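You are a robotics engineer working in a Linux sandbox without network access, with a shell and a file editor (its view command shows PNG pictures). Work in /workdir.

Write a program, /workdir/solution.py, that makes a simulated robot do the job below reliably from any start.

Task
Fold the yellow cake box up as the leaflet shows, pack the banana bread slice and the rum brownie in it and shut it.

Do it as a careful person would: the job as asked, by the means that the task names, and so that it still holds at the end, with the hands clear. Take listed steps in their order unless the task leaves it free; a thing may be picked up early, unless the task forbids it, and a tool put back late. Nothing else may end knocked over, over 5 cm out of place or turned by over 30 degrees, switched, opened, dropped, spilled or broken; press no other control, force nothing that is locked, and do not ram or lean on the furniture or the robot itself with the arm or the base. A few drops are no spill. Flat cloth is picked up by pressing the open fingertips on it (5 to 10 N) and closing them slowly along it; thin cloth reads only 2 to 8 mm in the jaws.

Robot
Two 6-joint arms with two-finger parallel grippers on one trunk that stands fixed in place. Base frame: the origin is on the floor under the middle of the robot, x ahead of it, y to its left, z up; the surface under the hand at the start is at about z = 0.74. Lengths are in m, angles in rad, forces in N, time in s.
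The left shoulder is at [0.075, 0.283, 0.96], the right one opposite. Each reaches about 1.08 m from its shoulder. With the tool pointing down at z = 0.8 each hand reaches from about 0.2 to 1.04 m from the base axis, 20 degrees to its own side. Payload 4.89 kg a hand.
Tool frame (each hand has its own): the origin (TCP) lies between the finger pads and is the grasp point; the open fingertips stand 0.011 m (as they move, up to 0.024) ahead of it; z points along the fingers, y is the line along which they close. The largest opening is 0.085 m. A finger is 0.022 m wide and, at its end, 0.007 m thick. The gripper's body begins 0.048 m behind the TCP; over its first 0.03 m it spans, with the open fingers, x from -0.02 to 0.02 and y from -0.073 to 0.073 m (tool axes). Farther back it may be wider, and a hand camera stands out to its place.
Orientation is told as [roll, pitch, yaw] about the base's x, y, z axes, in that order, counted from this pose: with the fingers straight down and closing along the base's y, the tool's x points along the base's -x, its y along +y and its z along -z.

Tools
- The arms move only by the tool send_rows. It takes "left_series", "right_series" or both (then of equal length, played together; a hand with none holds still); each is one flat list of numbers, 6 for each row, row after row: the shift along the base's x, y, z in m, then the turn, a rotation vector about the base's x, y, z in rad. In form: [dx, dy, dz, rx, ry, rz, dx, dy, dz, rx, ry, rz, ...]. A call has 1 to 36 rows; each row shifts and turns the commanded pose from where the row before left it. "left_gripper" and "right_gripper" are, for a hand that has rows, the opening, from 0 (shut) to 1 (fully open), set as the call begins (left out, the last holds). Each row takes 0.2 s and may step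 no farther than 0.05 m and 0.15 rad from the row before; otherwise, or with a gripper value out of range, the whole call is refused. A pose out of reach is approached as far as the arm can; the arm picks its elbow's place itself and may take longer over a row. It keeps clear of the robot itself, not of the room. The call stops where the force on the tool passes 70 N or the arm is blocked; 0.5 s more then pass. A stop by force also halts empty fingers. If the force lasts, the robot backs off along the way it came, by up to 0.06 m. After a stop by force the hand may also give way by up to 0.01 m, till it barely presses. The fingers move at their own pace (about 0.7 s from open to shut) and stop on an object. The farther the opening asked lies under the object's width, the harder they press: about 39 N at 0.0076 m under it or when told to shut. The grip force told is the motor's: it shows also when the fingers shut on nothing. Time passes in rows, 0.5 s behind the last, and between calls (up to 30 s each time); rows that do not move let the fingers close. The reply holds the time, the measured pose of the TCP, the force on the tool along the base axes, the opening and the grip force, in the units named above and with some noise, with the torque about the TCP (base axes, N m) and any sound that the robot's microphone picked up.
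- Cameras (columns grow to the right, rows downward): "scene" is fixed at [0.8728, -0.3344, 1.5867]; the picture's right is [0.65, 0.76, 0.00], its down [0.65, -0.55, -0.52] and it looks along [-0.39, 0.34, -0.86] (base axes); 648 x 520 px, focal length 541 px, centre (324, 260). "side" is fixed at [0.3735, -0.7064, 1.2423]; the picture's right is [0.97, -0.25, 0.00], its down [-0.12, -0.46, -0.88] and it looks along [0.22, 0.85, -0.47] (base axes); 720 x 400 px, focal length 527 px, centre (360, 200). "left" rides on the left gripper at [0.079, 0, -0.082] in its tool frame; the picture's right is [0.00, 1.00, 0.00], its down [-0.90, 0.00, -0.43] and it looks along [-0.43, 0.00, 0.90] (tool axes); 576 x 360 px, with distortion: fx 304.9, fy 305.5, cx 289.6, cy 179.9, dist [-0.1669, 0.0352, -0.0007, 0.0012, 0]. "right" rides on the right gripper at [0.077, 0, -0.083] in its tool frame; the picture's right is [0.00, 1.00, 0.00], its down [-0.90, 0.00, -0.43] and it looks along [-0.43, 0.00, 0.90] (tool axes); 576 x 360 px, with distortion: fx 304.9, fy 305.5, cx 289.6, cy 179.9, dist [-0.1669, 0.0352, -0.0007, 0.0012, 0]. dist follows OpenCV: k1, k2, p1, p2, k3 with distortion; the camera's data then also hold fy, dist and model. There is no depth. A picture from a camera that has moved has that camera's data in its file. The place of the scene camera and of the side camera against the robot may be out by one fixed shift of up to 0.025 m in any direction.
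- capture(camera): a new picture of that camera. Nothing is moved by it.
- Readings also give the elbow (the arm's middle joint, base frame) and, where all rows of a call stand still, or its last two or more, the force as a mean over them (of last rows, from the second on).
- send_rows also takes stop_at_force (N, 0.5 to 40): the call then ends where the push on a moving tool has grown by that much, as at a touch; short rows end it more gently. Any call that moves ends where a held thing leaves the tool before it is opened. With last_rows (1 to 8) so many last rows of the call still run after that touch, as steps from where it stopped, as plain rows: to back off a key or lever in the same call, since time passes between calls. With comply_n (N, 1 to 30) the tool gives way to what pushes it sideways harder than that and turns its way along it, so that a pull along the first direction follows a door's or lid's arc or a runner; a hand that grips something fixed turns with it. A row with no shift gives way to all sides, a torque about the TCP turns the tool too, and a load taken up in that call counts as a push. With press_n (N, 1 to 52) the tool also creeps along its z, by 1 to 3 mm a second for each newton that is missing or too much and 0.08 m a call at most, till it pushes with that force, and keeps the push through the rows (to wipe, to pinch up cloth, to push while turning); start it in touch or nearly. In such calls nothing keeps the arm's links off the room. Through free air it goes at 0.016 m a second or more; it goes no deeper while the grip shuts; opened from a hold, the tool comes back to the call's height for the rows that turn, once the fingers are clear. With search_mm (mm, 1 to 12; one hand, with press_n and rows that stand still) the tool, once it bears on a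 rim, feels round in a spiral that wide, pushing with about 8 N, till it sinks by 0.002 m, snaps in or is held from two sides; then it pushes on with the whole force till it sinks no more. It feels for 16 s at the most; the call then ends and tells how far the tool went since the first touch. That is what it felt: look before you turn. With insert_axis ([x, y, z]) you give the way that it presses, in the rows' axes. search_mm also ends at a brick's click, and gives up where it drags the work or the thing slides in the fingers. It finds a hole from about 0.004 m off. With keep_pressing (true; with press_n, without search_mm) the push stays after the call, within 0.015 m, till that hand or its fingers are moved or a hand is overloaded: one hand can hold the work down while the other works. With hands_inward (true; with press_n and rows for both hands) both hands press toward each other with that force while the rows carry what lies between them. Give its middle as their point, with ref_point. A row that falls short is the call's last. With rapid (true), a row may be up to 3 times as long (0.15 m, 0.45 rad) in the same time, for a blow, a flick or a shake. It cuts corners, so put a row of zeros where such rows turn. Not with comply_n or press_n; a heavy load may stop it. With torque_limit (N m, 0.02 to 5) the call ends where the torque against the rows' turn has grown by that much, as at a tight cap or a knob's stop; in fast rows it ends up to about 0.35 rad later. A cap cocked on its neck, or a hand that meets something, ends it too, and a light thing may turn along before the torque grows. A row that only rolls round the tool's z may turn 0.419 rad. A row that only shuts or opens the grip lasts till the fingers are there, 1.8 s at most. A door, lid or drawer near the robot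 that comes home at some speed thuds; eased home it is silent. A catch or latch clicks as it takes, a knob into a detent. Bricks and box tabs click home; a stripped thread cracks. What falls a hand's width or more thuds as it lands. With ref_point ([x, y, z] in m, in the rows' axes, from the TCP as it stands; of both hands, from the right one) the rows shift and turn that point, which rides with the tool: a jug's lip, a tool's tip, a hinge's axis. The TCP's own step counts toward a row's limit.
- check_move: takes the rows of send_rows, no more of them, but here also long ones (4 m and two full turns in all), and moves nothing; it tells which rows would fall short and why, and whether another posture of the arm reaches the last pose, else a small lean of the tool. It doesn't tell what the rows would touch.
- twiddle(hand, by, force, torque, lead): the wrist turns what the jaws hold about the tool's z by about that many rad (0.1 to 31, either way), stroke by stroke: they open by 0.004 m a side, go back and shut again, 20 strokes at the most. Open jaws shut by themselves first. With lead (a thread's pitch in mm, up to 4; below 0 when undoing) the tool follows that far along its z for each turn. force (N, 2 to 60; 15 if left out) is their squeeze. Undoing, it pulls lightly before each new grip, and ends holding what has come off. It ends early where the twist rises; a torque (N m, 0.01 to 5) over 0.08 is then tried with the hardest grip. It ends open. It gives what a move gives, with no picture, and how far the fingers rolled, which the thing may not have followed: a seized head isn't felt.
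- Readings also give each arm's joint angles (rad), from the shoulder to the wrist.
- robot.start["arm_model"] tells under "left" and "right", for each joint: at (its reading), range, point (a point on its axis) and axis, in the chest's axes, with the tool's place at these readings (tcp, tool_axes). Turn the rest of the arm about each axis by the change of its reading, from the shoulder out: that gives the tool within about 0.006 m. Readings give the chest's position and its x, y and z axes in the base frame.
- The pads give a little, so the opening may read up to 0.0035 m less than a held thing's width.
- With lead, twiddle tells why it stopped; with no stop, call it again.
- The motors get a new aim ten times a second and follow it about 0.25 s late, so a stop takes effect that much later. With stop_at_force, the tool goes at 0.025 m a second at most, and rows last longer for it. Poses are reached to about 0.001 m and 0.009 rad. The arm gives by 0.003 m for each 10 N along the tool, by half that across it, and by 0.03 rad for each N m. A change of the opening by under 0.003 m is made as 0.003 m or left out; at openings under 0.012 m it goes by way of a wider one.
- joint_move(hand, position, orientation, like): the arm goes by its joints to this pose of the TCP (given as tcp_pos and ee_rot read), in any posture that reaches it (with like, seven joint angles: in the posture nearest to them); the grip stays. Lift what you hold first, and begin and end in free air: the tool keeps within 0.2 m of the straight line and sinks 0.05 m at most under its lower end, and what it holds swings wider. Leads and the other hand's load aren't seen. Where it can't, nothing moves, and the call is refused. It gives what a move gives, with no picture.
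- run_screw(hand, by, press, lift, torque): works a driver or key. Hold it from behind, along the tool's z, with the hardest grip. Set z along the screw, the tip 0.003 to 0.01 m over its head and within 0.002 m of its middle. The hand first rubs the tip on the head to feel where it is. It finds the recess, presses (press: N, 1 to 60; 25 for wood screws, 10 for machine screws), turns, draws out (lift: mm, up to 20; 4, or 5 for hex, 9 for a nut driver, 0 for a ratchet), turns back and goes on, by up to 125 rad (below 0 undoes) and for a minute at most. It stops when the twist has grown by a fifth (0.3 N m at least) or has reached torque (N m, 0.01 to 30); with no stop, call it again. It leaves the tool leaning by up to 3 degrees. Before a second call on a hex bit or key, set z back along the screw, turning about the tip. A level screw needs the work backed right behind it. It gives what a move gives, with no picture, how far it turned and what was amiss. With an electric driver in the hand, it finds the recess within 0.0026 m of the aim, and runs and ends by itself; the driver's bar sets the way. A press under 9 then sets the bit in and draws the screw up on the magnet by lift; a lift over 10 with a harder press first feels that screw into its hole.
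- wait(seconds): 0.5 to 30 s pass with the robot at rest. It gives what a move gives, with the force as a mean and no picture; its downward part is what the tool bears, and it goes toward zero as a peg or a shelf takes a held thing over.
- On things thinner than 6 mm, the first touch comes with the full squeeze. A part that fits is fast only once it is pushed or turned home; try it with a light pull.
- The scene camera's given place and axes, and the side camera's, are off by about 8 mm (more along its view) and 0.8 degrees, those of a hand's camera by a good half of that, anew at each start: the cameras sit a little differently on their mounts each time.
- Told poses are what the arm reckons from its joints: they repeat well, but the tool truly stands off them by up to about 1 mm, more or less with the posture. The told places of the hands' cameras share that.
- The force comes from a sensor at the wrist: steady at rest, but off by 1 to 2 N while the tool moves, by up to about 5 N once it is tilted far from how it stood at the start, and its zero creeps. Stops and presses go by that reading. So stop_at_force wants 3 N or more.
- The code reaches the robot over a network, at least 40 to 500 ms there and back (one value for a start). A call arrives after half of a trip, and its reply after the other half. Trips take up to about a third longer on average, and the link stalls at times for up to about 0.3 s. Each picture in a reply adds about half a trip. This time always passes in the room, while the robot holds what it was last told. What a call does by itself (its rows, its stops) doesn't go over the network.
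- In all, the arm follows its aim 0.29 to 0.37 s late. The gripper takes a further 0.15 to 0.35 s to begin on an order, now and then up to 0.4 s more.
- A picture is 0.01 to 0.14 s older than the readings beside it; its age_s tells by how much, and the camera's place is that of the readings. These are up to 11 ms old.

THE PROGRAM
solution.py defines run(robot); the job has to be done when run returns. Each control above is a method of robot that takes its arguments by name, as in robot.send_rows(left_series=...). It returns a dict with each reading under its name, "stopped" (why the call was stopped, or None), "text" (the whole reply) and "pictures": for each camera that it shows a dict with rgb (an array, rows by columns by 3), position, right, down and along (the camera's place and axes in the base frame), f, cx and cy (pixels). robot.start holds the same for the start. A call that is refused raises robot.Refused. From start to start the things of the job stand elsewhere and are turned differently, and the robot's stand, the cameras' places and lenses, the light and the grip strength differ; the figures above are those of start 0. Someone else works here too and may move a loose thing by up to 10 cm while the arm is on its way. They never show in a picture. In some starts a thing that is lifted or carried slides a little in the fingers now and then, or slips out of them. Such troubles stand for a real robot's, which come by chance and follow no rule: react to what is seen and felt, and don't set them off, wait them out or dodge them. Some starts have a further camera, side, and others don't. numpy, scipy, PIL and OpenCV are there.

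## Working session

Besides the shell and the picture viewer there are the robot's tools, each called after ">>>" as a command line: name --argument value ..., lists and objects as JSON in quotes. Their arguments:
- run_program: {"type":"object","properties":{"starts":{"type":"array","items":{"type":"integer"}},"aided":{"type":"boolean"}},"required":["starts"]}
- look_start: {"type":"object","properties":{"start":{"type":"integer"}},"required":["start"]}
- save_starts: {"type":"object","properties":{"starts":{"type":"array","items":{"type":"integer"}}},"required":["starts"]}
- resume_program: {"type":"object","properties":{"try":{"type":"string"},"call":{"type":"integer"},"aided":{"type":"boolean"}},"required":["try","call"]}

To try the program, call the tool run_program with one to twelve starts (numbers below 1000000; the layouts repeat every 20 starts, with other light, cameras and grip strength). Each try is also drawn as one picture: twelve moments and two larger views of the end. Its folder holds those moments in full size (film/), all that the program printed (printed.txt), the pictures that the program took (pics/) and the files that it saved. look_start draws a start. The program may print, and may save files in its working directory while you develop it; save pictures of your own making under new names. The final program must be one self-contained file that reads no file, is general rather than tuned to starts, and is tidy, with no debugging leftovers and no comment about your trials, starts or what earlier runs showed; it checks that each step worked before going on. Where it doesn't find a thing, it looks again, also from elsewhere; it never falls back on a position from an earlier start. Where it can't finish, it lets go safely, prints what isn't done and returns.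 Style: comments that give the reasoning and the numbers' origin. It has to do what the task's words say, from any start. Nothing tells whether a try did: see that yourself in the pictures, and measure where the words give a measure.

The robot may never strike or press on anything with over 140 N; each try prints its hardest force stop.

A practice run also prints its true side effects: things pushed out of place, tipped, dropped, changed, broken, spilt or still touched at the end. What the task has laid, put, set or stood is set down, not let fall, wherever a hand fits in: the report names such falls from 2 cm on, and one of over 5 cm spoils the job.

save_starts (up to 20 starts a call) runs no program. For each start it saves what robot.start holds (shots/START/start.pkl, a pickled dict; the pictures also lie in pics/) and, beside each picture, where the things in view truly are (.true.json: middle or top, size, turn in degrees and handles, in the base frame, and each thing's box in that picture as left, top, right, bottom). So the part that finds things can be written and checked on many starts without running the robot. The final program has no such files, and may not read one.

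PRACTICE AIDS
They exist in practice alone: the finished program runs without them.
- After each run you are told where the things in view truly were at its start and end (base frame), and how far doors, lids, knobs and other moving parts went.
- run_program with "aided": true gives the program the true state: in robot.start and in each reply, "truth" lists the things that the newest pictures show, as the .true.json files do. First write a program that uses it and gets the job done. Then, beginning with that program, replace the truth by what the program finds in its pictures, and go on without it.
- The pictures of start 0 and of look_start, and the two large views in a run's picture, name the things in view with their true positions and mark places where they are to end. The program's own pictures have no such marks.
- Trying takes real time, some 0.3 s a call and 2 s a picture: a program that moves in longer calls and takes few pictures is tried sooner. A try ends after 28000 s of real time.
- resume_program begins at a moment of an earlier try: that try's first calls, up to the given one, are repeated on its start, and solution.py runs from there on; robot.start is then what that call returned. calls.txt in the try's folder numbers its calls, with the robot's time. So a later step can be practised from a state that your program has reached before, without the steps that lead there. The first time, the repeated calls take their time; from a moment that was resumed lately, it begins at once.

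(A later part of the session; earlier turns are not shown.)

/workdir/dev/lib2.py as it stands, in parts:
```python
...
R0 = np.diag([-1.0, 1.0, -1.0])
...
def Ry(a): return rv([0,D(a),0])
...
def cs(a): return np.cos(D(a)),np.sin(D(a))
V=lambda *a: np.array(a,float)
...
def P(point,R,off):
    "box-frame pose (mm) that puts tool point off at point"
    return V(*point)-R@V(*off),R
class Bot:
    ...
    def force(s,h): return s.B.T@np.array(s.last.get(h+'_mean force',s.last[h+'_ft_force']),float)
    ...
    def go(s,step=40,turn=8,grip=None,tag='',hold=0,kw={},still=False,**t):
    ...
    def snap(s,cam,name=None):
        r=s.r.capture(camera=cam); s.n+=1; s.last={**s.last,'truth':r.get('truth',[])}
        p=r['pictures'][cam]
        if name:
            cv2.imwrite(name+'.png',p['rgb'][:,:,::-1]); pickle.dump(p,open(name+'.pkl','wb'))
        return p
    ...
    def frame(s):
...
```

>>> resume_program --try "021_start7" --call 101 --aided true

```text
start 7: the program ran to its end; ended at 361 s after 16 calls; force stops 0; side effects: cake box is still touched; cake box inner is still touched; picture: runs/024_start7/film.png
truly, at the start (base frame, m): yellow cake box middle [0.56, -0.007, 0.741], turned -87.0 degrees; banana bread slice middle [0.641, 0.279, 0.757], turned -108.0 degrees; yellow cake box inside top [0.562, -0.006, 0.743], turned -87.0 degrees; rum brownie middle [0.61, -0.298, 0.758], turned 121.0 degrees; white cake board middle [0.61, -0.298, 0.744], turned 117.0 degrees; yellow cake box right back ear middle [0.659, -0.111, 0.741], turned to 0.0 degrees (shut 90.0, open 0.0); yellow cake box right side middle [0.566, -0.116, 0.741], turned to 0.0 degrees (shut 90.0, open 0.0); yellow cake box right lid wing middle [0.751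, -0.096, 0.741], turned to 0.0 degrees (shut 90.0, open 0.0); yellow cake box right front ear middle [0.469, -0.12, 0.741], turned to -0.0 degrees (shut 90.0, open 0.0); yellow cake box left side middle [0.555, 0.102, 0.741], turned to 0.0 degrees (shut 90.0, open 0.0); yellow cake box left front ear middle [0.458, 0.098, 0.741], turned to -0.0 degrees (shut 90.0, open 0.0); yellow cake box left back ear middle [0.649, 0.107, 0.741], turned to 0.0 degrees (shut 90.0, open 0.0); green cake board middle [0.641, 0.279, 0.744], turned -104.0 degrees; yellow cake box back wall middle [0.655, -0.002, 0.741], turned to -0.0 degrees (shut 90.0, open 0.0); yellow cake box front wall middle [0.466, -0.011, 0.741], turned to -0.0 degrees (shut 90.0, open 0.0); yellow cake box lid middle [0.743, 0.002, 0.741], turned to 0.0 degrees (shut 90.0, open 0.0)
truly, at the end (base frame, m): yellow cake box middle [0.565, -0.006, 0.741], turned -87.0 degrees; banana bread slice middle [0.641, 0.279, 0.757], turned -108.0 degrees; yellow cake box inside top [0.567, -0.006, 0.743], turned -87.0 degrees; rum brownie middle [0.61, -0.298, 0.758], turned 121.0 degrees; yellow cake box inner wall middle [0.511, -0.009, 0.785], turned to 14.2 degrees (shut 90.0, open 0.0); yellow cake box left side middle [0.56, 0.08, 0.764], turned to 92.3 degrees (shut 90.0, open 0.0); yellow cake box left back ear middle [0.629, 0.058, 0.763], turned to 91.0 degrees (shut 90.0, open 0.0); yellow cake box wall top middle [0.486, -0.011, 0.786], turned to 93.3 degrees (shut 90.0, open 0.0); yellow cake box front wall middle [0.488, -0.01, 0.763], turned to 75.5 degrees (shut 90.0, open 0.0); yellow cake box right front ear middle [0.517, -0.071, 0.763], turned to 123.3 degrees (shut 90.0, open 0.0); yellow cake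 box left front ear middle [0.512, 0.055, 0.763], turned to 129.7 degrees (shut 90.0, open 0.0); yellow cake box right side middle [0.57, -0.091, 0.764], turned to 92.0 degrees (shut 90.0, open 0.0); yellow cake box back wall middle [0.659, 0.0, 0.741], turned to 0.0 degrees (shut 90.0, open 0.0); yellow cake box right back ear middle [0.637, -0.062, 0.763], turned to 91.1 degrees (shut 90.0, open 0.0); yellow cake box lid middle [0.748, 0.005, 0.741], turned to -0.0 degrees (shut 90.0, open 0.0); yellow cake box left lid wing middle [0.745, 0.104, 0.742], turned to 0.0 degrees (shut 90.0, open 0.0)
truly, parts that move: yellow cake box right back ear turns from 90 (shut) to 0 (open) degrees: 0 at the start, 0 to 91.1 on the way, 91.1 at the end; yellow cake box right side turns from 90 (shut) to 0 (open) degrees: 0 at the start, 0 to 92 on the way, 92 at the end; yellow cake box right lid wing turns from 90 (shut) to 0 (open) degrees: 0 at the start, 0 to 0 on the way, 0 at the end; yellow cake box right front ear turns from 90 (shut) to 0 (open) degrees: -0 at the start, -0 to 123.5 on the way, 123.3 at the end; yellow cake box left side turns from 90 (shut) to 0 (open) degrees: 0 at the start, 0 to 92.3 on the way, 92.3 at the end; yellow cake box left front ear turns from 90 (shut) to 0 (open) degrees: -0 at the start, -0 to 130 on the way, 129.7 at the end; yellow cake box left back ear turns from 90 (shut) to 0 (open) degrees: 0 at the start, 0 to 91 on the way, 91 at the end; yellow cake box back wall turns from 90 (shut) to 0 (open) degrees: -0 at the start, -0 to -0 on the way, 0 at the end
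frame [565.1  -6.  740. ] 3.39
[2] o r tip=(-76 -15 97) e=(-0.3 0.2 0.6) F=(1.5 0.2 -1.0) op=0/23 | FW=81 IW=5 LBE=91 LFE=86 LS=68 RBE=91 RFE=86 RS=70 WT=6
[3] p r tip=(-75 -15 95) e=(0.4 -0.0 3.8) F=(0.5 -1.9 8.7) op=0/23 | FW=77 IW=10 LFE=84 RFE=84 WT=11
[4] 64 r tip=(-94 -15 91) e=(-0.6 -0.0 4.4) F=(-1.3 -2.8 9.7) op=0/23 | FW=63 IW=13 LFE=78 RFE=78 WT=13
[5] 52 r tip=(-111 -15 84) e=(-0.9 -0.1 4.2) F=(-3.7 -1.1 12.2) op=0/22 | FW=51 LFE=71 RFE=72
[6] 40 r tip=(-125 -15 73) e=(-1.5 -0.1 2.8) F=(-6.0 -2.4 10.3) op=0/23 | FW=36 IW=15 LFE=66 RFE=66 WT=19
[7] 45 r tip=(-119 -15 73) e=(-0.9 0.1 1.7) F=(-2.7 -1.7 7.2) op=0/23 | FW=30 WT=36
[8] 70 r tip=(-101 -15 72) e=(0.2 0.1 1.0) F=(0.0 -0.6 4.5) op=0/23 | FW=29 IW=14 WT=60
[9] 95 r tip=(-85 -15 64) e=(0.1 -0.1 0.8) F=(1.7 0.1 2.6) op=0/23 | FW=26 IW=12 LFE=69 RFE=68 WT=87
[10] 60 r tip=(-59 -15 64) e=(-0.0 0.0 -1.0) F=(1.5 -1.0 1.7) op=0/23 | FW=48 IW=9 LFE=91 RFE=90 WT=90
[11] 80 r tip=(-39 -14 61) e=(0.1 0.8 0.9) F=(-0.8 -0.3 1.7) op=0/23 | FW=67 IW=8 LFE=112 LS=72 RFE=111 RS=73 WT=87
[12] 100 r tip=(-33 -15 52) e=(1.9 0.3 3.2) F=(2.6 0.9 10.4) op=0/23 | FW=72 IW=9 LFE=124 LS=82 RFE=121 RS=83 WT=92
[13] c115 r tip=(-29 -15 46) e=(0.8 0.4 5.7) F=(-2.7 -0.7 17.8) op=0/23 | FW=75 IW=11 LFE=129 LS=91 RFE=123 RS=91 WT=95
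[14] c130 r tip=(-29 -15 45) e=(4.5 0.3 12.3) F=(5.1 -1.1 29.4) op=0/23 | IW=13 LFE=130 LS=92 RFE=124 WT=94
[15] c145 r tip=(-29 -15 45) e=(7.8 0.2 19.9) F=(9.9 -3.1 46.0) op=0/23 | IW=14 RS=92
```

```bash
cd /workdir && cat > dev/e13.py <<'E'
def u(a): return V(-cs(a)[0],cs(a)[1])
def run(robot):
    b=Bot(robot); b.snap('side'); b.frame(); Y=-15
    def T(p,al=0): return P((p[0],Y,p[1]),Ry(-al)@R0,(0,0,24))
    def E(f,s,k=1.5):
        wt=min(90,s-13); return V(-71.5,1.5)+45.2*u(f)+6.6*u(f+wt)+41.7*u(f+s)-[0,k]
    for tag,p,al in (('o',(-76,96),35),('p',(-76,91),22),('q',(-75,86),10),('55',E(78,50),0),('65',E(84,60),0),('80',E(86,75),-5),('93',E(86,90),-15),('105',E(86,102,3),-25),('115',E(86,112,4),-30),('125',E(86,122,5),-30),('135',E(86,132,5),-30),('145',E(86,142,3),-30)):
        ok=b.go(right=T(p,al),step=3,turn=3,hold=2,tag=tag)
        if np.linalg.norm(b.force('right'))>45: break
    b.snap('side','side2')
E
cat dev/lib2.py dev/e13.py > solution.py
```

```text
(no output)
```

>>> resume_program --try "021_start7" --call 101 --aided true

```text
start 7: the program ran to its end; ended at 350 s after 11 calls; force stops 0; side effects: cake box is still touched; cake box inner is still touched; picture: runs/025_start7/film.png
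truly, at the start (base frame, m): yellow cake box middle [0.56, -0.007, 0.741], turned -87.0 degrees; banana bread slice middle [0.641, 0.279, 0.757], turned -108.0 degrees; yellow cake box inside top [0.562, -0.006, 0.743], turned -87.0 degrees; rum brownie middle [0.61, -0.298, 0.758], turned 121.0 degrees; white cake board middle [0.61, -0.298, 0.744], turned 117.0 degrees; yellow cake box right back ear middle [0.659, -0.111, 0.741], turned to 0.0 degrees (shut 90.0, open 0.0); yellow cake box right side middle [0.566, -0.116, 0.741], turned to 0.0 degrees (shut 90.0, open 0.0); yellow cake box right lid wing middle [0.751, -0.096, 0.741], turned to 0.0 degrees (shut 90.0, open 0.0); yellow cake box right front ear middle [0.469, -0.12, 0.741], turned to -0.0 degrees (shut 90.0, open 0.0); yellow cake box left side middle [0.555, 0.102, 0.741], turned to 0.0 degrees (shut 90.0, open 0.0); yellow cake box left front ear middle [0.458, 0.098, 0.741], turned to -0.0 degrees (shut 90.0, open 0.0); yellow cake box left back ear middle [0.649, 0.107, 0.741], turned to 0.0 degrees (shut 90.0, open 0.0); green cake board middle [0.641, 0.279, 0.744], turned -104.0 degrees; yellow cake box back wall middle [0.655, -0.002, 0.741], turned to -0.0 degrees (shut 90.0, open 0.0); yellow cake box front wall middle [0.466, -0.011, 0.741], turned to -0.0 degrees (shut 90.0, open 0.0); yellow cake box lid middle [0.743, 0.002, 0.741], turned to 0.0 degrees (shut 90.0, open 0.0)
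truly, at the end (base frame, m): yellow cake box middle [0.566, -0.006, 0.741], turned -87.0 degrees; banana bread slice middle [0.641, 0.279, 0.757], turned -108.0 degrees; yellow cake box inside top [0.567, -0.006, 0.743], turned -87.0 degrees; rum brownie middle [0.61, -0.298, 0.758], turned 121.0 degrees; yellow cake box inner wall middle [0.509, -0.009, 0.785], turned to 24.4 degrees (shut 90.0, open 0.0); yellow cake box left back ear middle [0.63, 0.059, 0.764], turned to 91.0 degrees (shut 90.0, open 0.0); yellow cake box left side middle [0.561, 0.08, 0.764], turned to 90.4 degrees (shut 90.0, open 0.0); yellow cake box wall top middle [0.484, -0.011, 0.786], turned to 87.2 degrees (shut 90.0, open 0.0); yellow cake box front wall middle [0.488, -0.01, 0.763], turned to 72.8 degrees (shut 90.0, open 0.0); yellow cake box right front ear middle [0.501, -0.068, 0.764], turned to 89.2 degrees (shut 90.0, open 0.0); yellow cake box right side middle [0.571, -0.092, 0.764], turned to 90.0 degrees (shut 90.0, open 0.0); yellow cake box back wall middle [0.66, 0.0, 0.741], turned to 0.0 degrees (shut 90.0, open 0.0); yellow cake box left front ear middle [0.496, 0.048, 0.764], turned to 94.2 degrees (shut 90.0, open 0.0); yellow cake box right back ear middle [0.637, -0.063, 0.764], turned to 91.1 degrees (shut 90.0, open 0.0); yellow cake box lid middle [0.749, 0.005, 0.742], turned to -0.0 degrees (shut 90.0, open 0.0); yellow cake box left lid wing middle [0.746, 0.104, 0.742], turned to 0.0 degrees (shut 90.0, open 0.0)
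truly, parts that move: yellow cake box right back ear turns from 90 (shut) to 0 (open) degrees: 0 at the start, 0 to 91.1 on the way, 91.1 at the end; yellow cake box right side turns from 90 (shut) to 0 (open) degrees: 0 at the start, 0 to 90.1 on the way, 90 at the end; yellow cake box right lid wing turns from 90 (shut) to 0 (open) degrees: 0 at the start, 0 to 0 on the way, 0 at the end; yellow cake box right front ear turns from 90 (shut) to 0 (open) degrees: -0 at the start, -0 to 102.3 on the way, 89.2 at the end; yellow cake box left side turns from 90 (shut) to 0 (open) degrees: 0 at the start, 0 to 90.4 on the way, 90.4 at the end; yellow cake box left front ear turns from 90 (shut) to 0 (open) degrees: -0 at the start, -0 to 106.1 on the way, 94.2 at the end; yellow cake box left back ear turns from 90 (shut) to 0 (open) degrees: 0 at the start, 0 to 91 on the way, 91 at the end; yellow cake box back wall turns from 90 (shut) to 0 (open) degrees: -0 at the start, -0 to -0 on the way, 0 at the end
frame [565.1  -6.  740. ] 3.39
[2] o r tip=(-76 -15 97) e=(-0.3 0.2 0.6) F=(1.5 0.2 -1.0) op=0/23 | FW=81 IW=5 LBE=91 LFE=86 LS=68 RBE=91 RFE=86 RS=70 WT=6
[3] p r tip=(-76 -15 95) e=(-0.2 -0.0 3.5) F=(0.3 -0.8 9.1) op=0/23 | FW=76 IW=11 LFE=83 RFE=84 WT=12
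[4] q r tip=(-75 -15 89) e=(0.3 0.1 2.6) F=(-0.2 -2.8 7.0) op=0/23 | FW=63 IW=15 LFE=78 RFE=78 WT=33
[5] 55 r tip=(-51 -15 84) e=(0.9 -0.0 0.9) F=(0.3 -0.9 3.6) op=0/22 | FW=75 IW=14 LFE=84 RFE=84 WT=42
[6] 65 r tip=(-38 -15 76) e=(0.2 0.2 1.4) F=(-1.6 -1.4 5.3) op=0/23 | FW=78 IW=15 LFE=93 LS=70 RFE=92 RS=71 WT=52
[7] 80 r tip=(-28 -15 64) e=(1.3 0.2 1.9) F=(-1.1 -0.3 7.2) op=0/23 | FW=80 IW=16 LFE=103 LS=75 RFE=101 RS=76 WT=64
[8] 93 r tip=(-27 -15 55) e=(-0.6 0.4 5.0) F=(-10.0 -2.6 16.9) op=0/23 | FW=79 IW=17 LFE=106 LS=82 RFE=102 RS=82 WT=75
[9] 105 r tip=(-30 -13 44) e=(-4.8 1.5 6.3) F=(-28.1 -1.5 24.0) op=0/23 | FW=73 LFE=94 LS=90 RFE=90 RS=90 WT=92
[10] 115 r tip=(-30 -13 42) e=(-3.8 1.8 12.7) F=(-30.9 -5.2 41.1) op=0/23 | IW=24 WT=87
```

```bash
cd /workdir && cat dev/lib2.py && cat dev/e13.py
```

```text
import numpy as np, cv2, pickle, json
from scipy.spatial.transform import Rotation as Rot
np.set_printoptions(precision=1, suppress=True, linewidth=180)
R0 = np.diag([-1.0, 1.0, -1.0])
D=np.radians
def rpy(r,p,y): return Rot.from_euler('xyz',[r,p,y]).as_matrix() @ R0
def rv(v): return Rot.from_rotvec(v).as_matrix()
def Rz(a): return rv([0,0,D(a)])
def Ry(a): return rv([0,D(a),0])
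def Rx(a): return rv([D(a),0,0])
def cs(a): return np.cos(D(a)),np.sin(D(a))
V=lambda *a: np.array(a,float)
H=('left','right')
def ztip(w): return 24-56.85+np.sqrt(57.15**2-(w/2-5.9)**2)
def P(point,R,off):
    "box-frame pose (mm) that puts tool point off at point"
    return V(*point)-R@V(*off),R
class Bot:
    def __init__(s, robot):
        s.r=robot; s.last=robot.start; s.n=0; s.quiet=False
        s.cmd={h:s.pose(h) for h in H}; s.F0={h:np.zeros(3) for h in H}
        s.c=V(0,0,740); s.B=np.eye(3)
    def pose(s,h): return np.array(s.last[h+'_tcp_pos'],float)*1000, rpy(*s.last[h+'_ee_rot'])
    def force(s,h): return s.B.T@np.array(s.last.get(h+'_mean force',s.last[h+'_ft_force']),float)
    def W(s,q): return s.c+s.B@q[0], s.B@q[1]
    def here(s,h):
        p,R=s.pose(h); return s.B.T@(p-s.c), s.B.T@R
    def tip(s,h,off=None):
        p,R=s.here(h); return p+R@V(*(off or (0,0,ztip(s.last[h+'_opening']*1000))))
    def line(s,a,b,step,turn,n=None):
        w=Rot.from_matrix(b[1]@a[1].T).as_rotvec()
        if n is None: n=max(1,int(np.ceil(max(np.linalg.norm(b[0]-a[0])/step,np.linalg.norm(w)/D(turn))-1e-9)))
        return [(a[0]+(b[0]-a[0])*k/n, rv(w*k/n)@a[1]) for k in range(1,n+1)]
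    def go(s,step=40,turn=8,grip=None,tag='',hold=0,kw={},still=False,**t):
        t={h:[s.W(q) for q in (v if isinstance(v,list) else [v])] for h,v in t.items()}
        for h in t:
            if np.linalg.norm(s.force(h))<3.2: s.cmd[h]=s.pose(h)
        m=max(len(v) for v in t.values()); paths={h:[] for h in t}; cur=dict(s.cmd)
        for k in range(m):
            tg={h:v[min(k,len(v)-1)] for h,v in t.items()}
            n=max(len(s.line(cur[h],tg[h],step,turn)) for h in t)
            for h in t: paths[h]+=s.line(cur[h],tg[h],step,turn,n=n); cur[h]=tg[h]
        for h in t: paths[h]+=[paths[h][-1]]*hold
        n=max(len(v) for v in paths.values())
        for i in range(0,n,36):
            a={}; new={}
            for h,v in paths.items():
                p,R=s.cmd[h]; rows=[]
                for q,Q in v[i:i+36]:
                    rows+=list((q-p)/1000)+list(Rot.from_matrix(Q@R.T).as_rotvec()); p,R=q,Q
                a[h+'_series']=[0.0 if still else float(x) for x in rows]; new[h]=(p,R)
                if grip and h in grip and i==0: a[h+'_gripper']=float(np.clip(grip[h]/85,0,1))
            s.last=s.r.send_rows(**a,**kw); s.n+=1
            s.cmd.update(new)
            if s.last['stopped'] or i+36>=n: s.show(tag,list(paths))
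            if s.last['stopped']:
                for h in paths: s.cmd[h]=s.pose(h)
                return False
        return True
    def show(s,tag,hs):
        L=s.last
        snd=[ln for ln in L['text'].split('\n') if ln.split(':')[0] not in L and ln.strip() or 'sound' in ln or 'heard' in ln]
        if not tag and not L['stopped'] and not snd: return
        f=lambda v,d=1:'('+' '.join(f'{x:.{d}f}' for x in v)+')'
        o=f"[{s.n}] {tag}"
        for h in hs:
            p,R=s.pose(h)
            o+=f" {h[0]} tip={f(s.tip(h),0)} e={f(s.B.T@(p-s.cmd[h][0]))} F={f(s.force(h))} op={L[h+'_opening']*1000:.0f}/{L[h+'_grip_force']:.0f}"
        print(o+(f" STOP {L['stopped'][:70]}" if L['stopped'] else '')+' | '+s.angles(),*[x[:100] for x in snd])
    def snap(s,cam,name=None):
        r=s.r.capture(camera=cam); s.n+=1; s.last={**s.last,'truth':r.get('truth',[])}
        p=r['pictures'][cam]
        if name:
            cv2.imwrite(name+'.png',p['rgb'][:,:,::-1]); pickle.dump(p,open(name+'.pkl','wb'))
        return p
    def tr(s,name):
        for t in s.last['truth']:
            if t['name']==name: return t
    def angles(s):
        o=[]
        if not hasattr(s,'seen'): s.seen={}
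        for t in s.last.get('truth',[]):
            if 'now' in t:
                k=''.join(w[0] for w in t['name'].split()[3:]).upper()+('d' if t['name'].endswith(' lid') else '')
                if abs(t['now']-s.seen.get(k,0))>0.9: o.append(k+f"={t['now']:.0f}"); s.seen[k]=t['now']
            if t['name']=='yellow cake box':
                q=s.B.T@(V(*t['centre'])*1000-s.c)-[0,0,1.5]; ya=(t['yaw']+90-np.degrees(s.a)+180)%360-180
                if np.abs(q).max()>1.4 or abs(ya)>1 or t['tilt']: o.append(f"box={q.round(0)},{ya:.0f},{t['tilt']}")
        return ' '.join(sorted(o))
    def frame(s):
        T=s.last['truth']; b=[t for t in T if t['name']=='yellow cake box'][0]
        a=D(b['yaw']+90); c=V(*b['centre'])*1000
        loc={'right side':(0,-86.5),'left side':(0,86.5),'back wall':(71.6,0),'front wall':(-71.5,0)}
        flat={'right back ear':(93.7,-108.8),'left back ear':(93.7,108.8),'right lid wing':(186.1,-99),'left lid wing':(186.1,99),'lid':(183.4,0),'lid flap':(267.7,0),'left side':(0,109.2),'right side':(0,-109.2)}
        A=[(0,0)];Q=[c[:2]]
        for t in T:
            n=t['name'][16:]
            if n in loc: A.append(loc[n]); Q.append(V(*t['pivot'][:2])*1000)
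            if n in flat and abs(t['now'])<0.6 and abs(t['centre'][2]-0.7415)<0.0011: A.append(flat[n]); Q.append(V(*t['centre'][:2])*1000)
        if len(A)>3:
            za=np.array(A)@[1,1j]; zb=np.array(Q)@[1,1j]; a=np.angle(np.sum((zb-zb.mean())*np.conj(za-za.mean()))); t=zb.mean()-np.exp(1j*a)*za.mean(); c=V(t.real,t.imag,0)
        s.c=V(c[0],c[1],740); s.B=rv([0,0,a]); s.a=a
        print('frame',s.c,round(np.degrees(a),2))


OUTC=np.diag([1.,-1,-1])   # tool x along the local 'out'
SG={'left':1,'right':-1}
def up(q,dz): return q[0]+[0,0,dz],q[1]
def lean_pose(p,head,lean):
    return P(p,Rz(head)@Ry(lean)@OUTC,(11,0,24))
def hold(b,h,x,y,lean=25,head=None,force=25):
    head=90*SG[h] if head is None else head
    q=lean_pose((x,y,3),head,lean)
    b.go(**{h:[up(q,90),up(q,10)]},grip={h:0})
    b.go(**{h:up(q,-1)},step=4)
    b.go(**{h:up(q,-1)},hold=6,tag='hold',kw=dict(press_n=force,keep_pressing=True,insert_axis=[0,0,-1]),still=True)
def free(b,h,dz=90):
    b.cmd[h]=b.pose(h); b.go(**{h:up(b.here(h),dz)},step=30,hold=1); b.cmd[h]=b.pose(h)
class Scoop:
    def __init__(s,head,hinge,L,w=50,lead=1,flip=False):
        s.F=Rz(head); s.O=V(*hinge); s.L=L; s.w=w; s.lead=lead; s.flip=flip; s.s=w/2+3.3; s.z=0
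    def pose(s,o,z,al,roll,yaw,fin):
        "fin=+1 first finger, -1 second; roll lifts the first finger, yaw leads with it"
        k=s.lead; R=s.F@Ry(al)@Rx(k*roll)@Rz(k*yaw)@OUTC
        p,R=P(s.O+s.F@V(o,fin*k*s.s,z+s.z),R,(-11,-fin*k*s.s,ztip(s.w)))
        return p,(R@Rz(180) if s.flip else R)
    def near(s,z): return s.pose(s.L+4,z,-5,-1,7,1)
    def start(s,over=3.5,lift=6):
        L=s.L; roll=np.degrees(np.arcsin(lift/(2*s.s))); s.roll=roll; s.lift=lift; s.over=over
        o=[s.pose(L+4-(4+over)*k,-0.5,-5,-1,7,1) for k in (0.3,0.6,0.8,1)]
        o+=[s.pose(L-over-0.4*k,-0.5+(lift+0.2)*k,-5,-1+(roll+1)*k,7,1) for k in np.linspace(0,1,6)[1:]]
        o+=[s.pose(L-over-0.4,lift-0.3,-5*k,roll,7*k,1) for k in (0.66,0.33,0)]
        o+=[s.pose(L-over-0.4,-0.3,0,roll,-6*k,-1) for k in (0.33,0.66,1)]
        return o
    def at(s,th,amax=20,hend=11):
        L=s.L; h0=s.lift-1; t0=np.degrees(np.arcsin(h0/L)); c,sn=cs(th)
        al=min(amax,np.degrees(np.arcsin(np.clip((L*sn-h0)/26,0,1))))*np.interp(th,[80,110],[1,0.4])
        h=np.interp(th+amax,[62,88],[h0,hend]); ov=np.interp(th+al,[45,65],[s.over,0])
        C=V((L-ov)*c+1.5*sn,1.5+(L-ov)*sn-1.5*c); q=C-h*V(*cs(max(90-al,th)))
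        rise=L*sn-h0
        return s.pose(q[0],max(q[1],-0.3),al,s.roll*np.interp(rise,[2,14],[1,0]),-6*np.interp(rise,[14,26],[1,0]),-1)
    def arc(s,a,b,**k):
        t=[a]
        while t[-1]<b: t.append(min(b,t[-1]+np.degrees(np.interp(t[-1],[20,50],[2,4.5])/s.L)))
        return [s.at(x,**k) for x in t[1:]]
def scoop(b,h,S,**k):
    b.go(**{h:[up(S.near(0),100),S.near(8)]},grip={h:S.w})
    b.go(**{h:S.near(-2)},step=3,hold=3,tag='table')
    dz=b.here(h)[0][2]-S.near(0)[0][2]; print('table at',round(dz,2)); S.z=dz
    st=S.start(**k)
    b.go(**{h:st[:4]},hold=2,tag='push'); b.go(**{h:st[4:9]},hold=2,tag='lift'); b.go(**{h:st[9:]},hold=2,tag='swap')
    return np.degrees(np.arcsin((S.lift-1)/S.L))
def ear(b,h,ex,end=155,wait=0,z=14,d=34,r=14):
    sg=SG[h]; R=Rz(90*sg)@OUTC
    def q(f):
        c,s=cs(f); return P((ex*(68.2+d*c+r*s),sg*(88-d*s+r*c),z),R,(0,0,24))
    b.go(**{h:[up(q(-28),60),q(-28)]},grip={h:0},step=25)
    b.go(**{h:[q(f) for f in np.linspace(-28,end,20)[1:]]},hold=2,tag='ear')
    if wait: b.last={**b.last,**b.r.wait(seconds=wait)}
    b.go(**{h:[q(f) for f in np.linspace(end,55,6)[1:]]+[up(q(55),60)]},hold=1,step=25,tag='rel')
def roll(b,Y=-15):
    def T(x,z,al,off=0): return P((x,Y,z),Ry(-al)@R0,(off,0,24))
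    def A(th):
        c,s=cs(th); return T(-71.5-85*c-1.5*s,1.5+85*s-1.5*c,np.interp(th,[35,70],[20,35]),-11)
    b.go(right=A(62),grip={'right':0},step=4,hold=2,tag='shut')
    b.go(right=[A(t) for t in np.linspace(62,93,8)[1:]],hold=1,tag='up')
    b.go(right=T(-66,99.5,35,-11),step=2,hold=2,tag='over')
    for x,z,al in ((-72,88,18),(-68,85,8),(-60,77,3),(-48,64,0),(-37,50,0),(-33,40,0),(-32,32,0),(-35,23,0)):
        ok=b.go(right=T(x,z,al),step=3,turn=3,hold=2,tag=f'z{z}')
        if np.linalg.norm(b.force('right'))>25: return False
    return True
def u(a): return V(-cs(a)[0],cs(a)[1])
def run(robot):
    b=Bot(robot); b.snap('side'); b.frame(); Y=-15
    def T(p,al=0): return P((p[0],Y,p[1]),Ry(-al)@R0,(0,0,24))
    def E(f,s,k=1.5):
        wt=min(90,s-13); return V(-71.5,1.5)+45.2*u(f)+6.6*u(f+wt)+41.7*u(f+s)-[0,k]
    for tag,p,al in (('o',(-76,96),35),('p',(-76,91),22),('q',(-75,86),10),('55',E(78,50),0),('65',E(84,60),0),('80',E(86,75),-5),('93',E(86,90),-15),('105',E(86,102,3),-25),('115',E(86,112,4),-30),('125',E(86,122,5),-30),('135',E(86,132,5),-30),('145',E(86,142,3),-30)):
        ok=b.go(right=T(p,al),step=3,turn=3,hold=2,tag=tag)
        if np.linalg.norm(b.force('right'))>45: break
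    b.snap('side','side2')
```

```bash
cd /workdir && ls runs/025_start7 && cat runs/025_start7/printed.txt | cut -c1-260 && ls v && cat shots/7/pics/000_scene.true.json | head -c 5000
```

```text
calls.txt
film
film.png
pics
printed.txt
side2.pkl
side2.png
solution.py
frame [565.1  -6.  740. ] 3.39
[2] o r tip=(-76 -15 97) e=(-0.3 0.2 0.6) F=(1.5 0.2 -1.0) op=0/23 | FW=81 IW=5 LBE=91 LFE=86 LS=68 RBE=91 RFE=86 RS=70 WT=6
[3] p r tip=(-76 -15 95) e=(-0.2 -0.0 3.5) F=(0.3 -0.8 9.1) op=0/23 | FW=76 IW=11 LFE=83 RFE=84 WT=12
[4] q r tip=(-75 -15 89) e=(0.3 0.1 2.6) F=(-0.2 -2.8 7.0) op=0/23 | FW=63 IW=15 LFE=78 RFE=78 WT=33
[5] 55 r tip=(-51 -15 84) e=(0.9 -0.0 0.9) F=(0.3 -0.9 3.6) op=0/22 | FW=75 IW=14 LFE=84 RFE=84 WT=42
[6] 65 r tip=(-38 -15 76) e=(0.2 0.2 1.4) F=(-1.6 -1.4 5.3) op=0/23 | FW=78 IW=15 LFE=93 LS=70 RFE=92 RS=71 WT=52
[7] 80 r tip=(-28 -15 64) e=(1.3 0.2 1.9) F=(-1.1 -0.3 7.2) op=0/23 | FW=80 IW=16 LFE=103 LS=75 RFE=101 RS=76 WT=64
[8] 93 r tip=(-27 -15 55) e=(-0.6 0.4 5.0) F=(-10.0 -2.6 16.9) op=0/23 | FW=79 IW=17 LFE=106 LS=82 RFE=102 RS=82 WT=75
[9] 105 r tip=(-30 -13 44) e=(-4.8 1.5 6.3) F=(-28.1 -1.5 24.0) op=0/23 | FW=73 LFE=94 LS=90 RFE=90 RS=90 WT=92
[10] 115 r tip=(-30 -13 42) e=(-3.8 1.8 12.7) F=(-30.9 -5.2 41.1) op=0/23 | IW=24 WT=87
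a.png
b.png
blank.png
c.png
leaf0.png
scenes0.png
scenes12.png
scenes18.png
scenes6.png
scenesB.png
{"time_s": 0.0, "things": [{"name": "yellow cake box", "centre": [0.56, -0.007, 0.741], "size": [0.173, 0.143, 0.003], "yaw": -87.0, "tilt": 0, "foot_top_z": [0.74, 0.743], "box": [286, 245, 408, 349]}, {"name": "banana bread slice", "centre": [0.641, 0.279, 0.757], "size": [0.09, 0.05, 0.018], "yaw": -108.0, "tilt": 0, "foot_top_z": [0.748, 0.766], "box": [380, 417, 432, 487]}, {"name": "yellow cake box inside", "top": [0.562, -0.006, 0.743], "size": [0.146, 0.106], "yaw": -87.0}, {"name": "rum brownie", "centre": [0.61, -0.298, 0.758], "size": [0.052, 0.05, 0.02], "yaw": 121.0, "tilt": 0, "foot_top_z": [0.748, 0.768], "box": [229, 184, 264, 212]}, {"name": "white cake board", "centre": [0.61, -0.298, 0.744], "size": [0.14, 0.12, 0.008], "yaw": 117.0, "tilt": 0, "foot_top_z": [0.74, 0.748], "box": [202, 172, 292, 236]}, {"name": "yellow cake box right back ear", "centre": [0.659, -0.111, 0.741], "handles": [[0.678, -0.106, 0.741]], "moves": "turns", "axis": [0.05, -1.0, 0.0], "pivot": [0.634, -0.113, 0.741], "now": 0.0, "shut_open": [90.0, 0.0], "box": [253, 263, 286, 291]}, {"name": "yellow cake box right side", "centre": [0.566, -0.116, 0.741], "moves": "turns", "axis": [-1.0, -0.05, 0.0], "pivot": [0.565, -0.093, 0.741], "now": 0.0, "shut_open": [90.0, 0.0], "box": [274, 231, 349, 279]}, {"name": "yellow cake box right lid wing", "centre": [0.751, -0.096, 0.741], "handles": [[0.762, -0.108, 0.741]], "moves": "turns", "axis": [-1.0, -0.05, 0.0], "pivot": [0.747, -0.079, 0.741], "now": 0.0, "shut_open": [90.0, 0.0], "box": [199, 290, 262, 327]}, {"name": "yellow cake box right front ear", "centre": [0.469, -0.12, 0.741], "handles": [[0.447, -0.117, 0.741]], "moves": "turns",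 "axis": [-0.05, 1.0, 0.0], "pivot": [0.498, -0.12, 0.741], "now": -0.0, "shut_open": [90.0, 0.0], "box": [336, 222, 372, 245]}, {"name": "yellow cake box left side", "centre": [0.555, 0.102, 0.741], "moves": "turns", "axis": [1.0, 0.05, 0.0], "pivot": [0.556, 0.08, 0.741], "now": 0.0, "shut_open": [90.0, 0.0], "box": [342, 309, 424, 369]}, {"name": "yellow cake box left front ear", "centre": [0.458, 0.098, 0.741], "handles": [[0.437, 0.087, 0.741]], "moves": "turns", "axis": [-0.05, 1.0, 0.0], "pivot": [0.487, 0.1, 0.741], "now": -0.0, "shut_open": [90.0, 0.0], "box": [408, 294, 445, 326]}, {"name": "yellow cake box left back ear", "centre": [0.649, 0.107, 0.741], "handles": [[0.668, 0.099, 0.741]], "moves": "turns", "axis": [0.05, -1.0, 0.0], "pivot": [0.623, 0.106, 0.741], "now": 0.0, "shut_open": [90.0, 0.0], "box": [317, 350, 357, 380]}, {"name": "green cake board", "centre": [0.641, 0.279, 0.744], "size": [0.14, 0.12, 0.008], "yaw": -104.0, "tilt": 0, "foot_top_z": [0.74, 0.748], "box": [350, 399, 463, 516]}, {"name": "yellow cake box back wall", "centre": [0.655, -0.002, 0.741], "moves": "turns", "axis": [0.05, -1.0, 0.0], "pivot": [0.632, -0.003, 0.741], "now": -0.0, "shut_open": [90.0, 0.0], "box": [264, 279, 341, 364]}, {"name": "yellow cake box front wall", "centre": [0.466, -0.011, 0.741], "moves": "turns", "axis": [-0.05, 1.0, 0.0], "pivot": [0.489, -0.01, 0.741], "now": -0.0, "shut_open": [90.0, 0.0], "box": [350, 234, 429, 308]}, {"name": "yellow cake box lid", "centre": [0.743, 0.002, 0.741], "moves": "turns", "axis": [0.05, -1.0, 0.0], "pivot": [0.677, -0.001, 0.741], "now": 0.0, "shut_open": [90.0, 0.0], "box": [197, 293, 316, 405]}]}
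```

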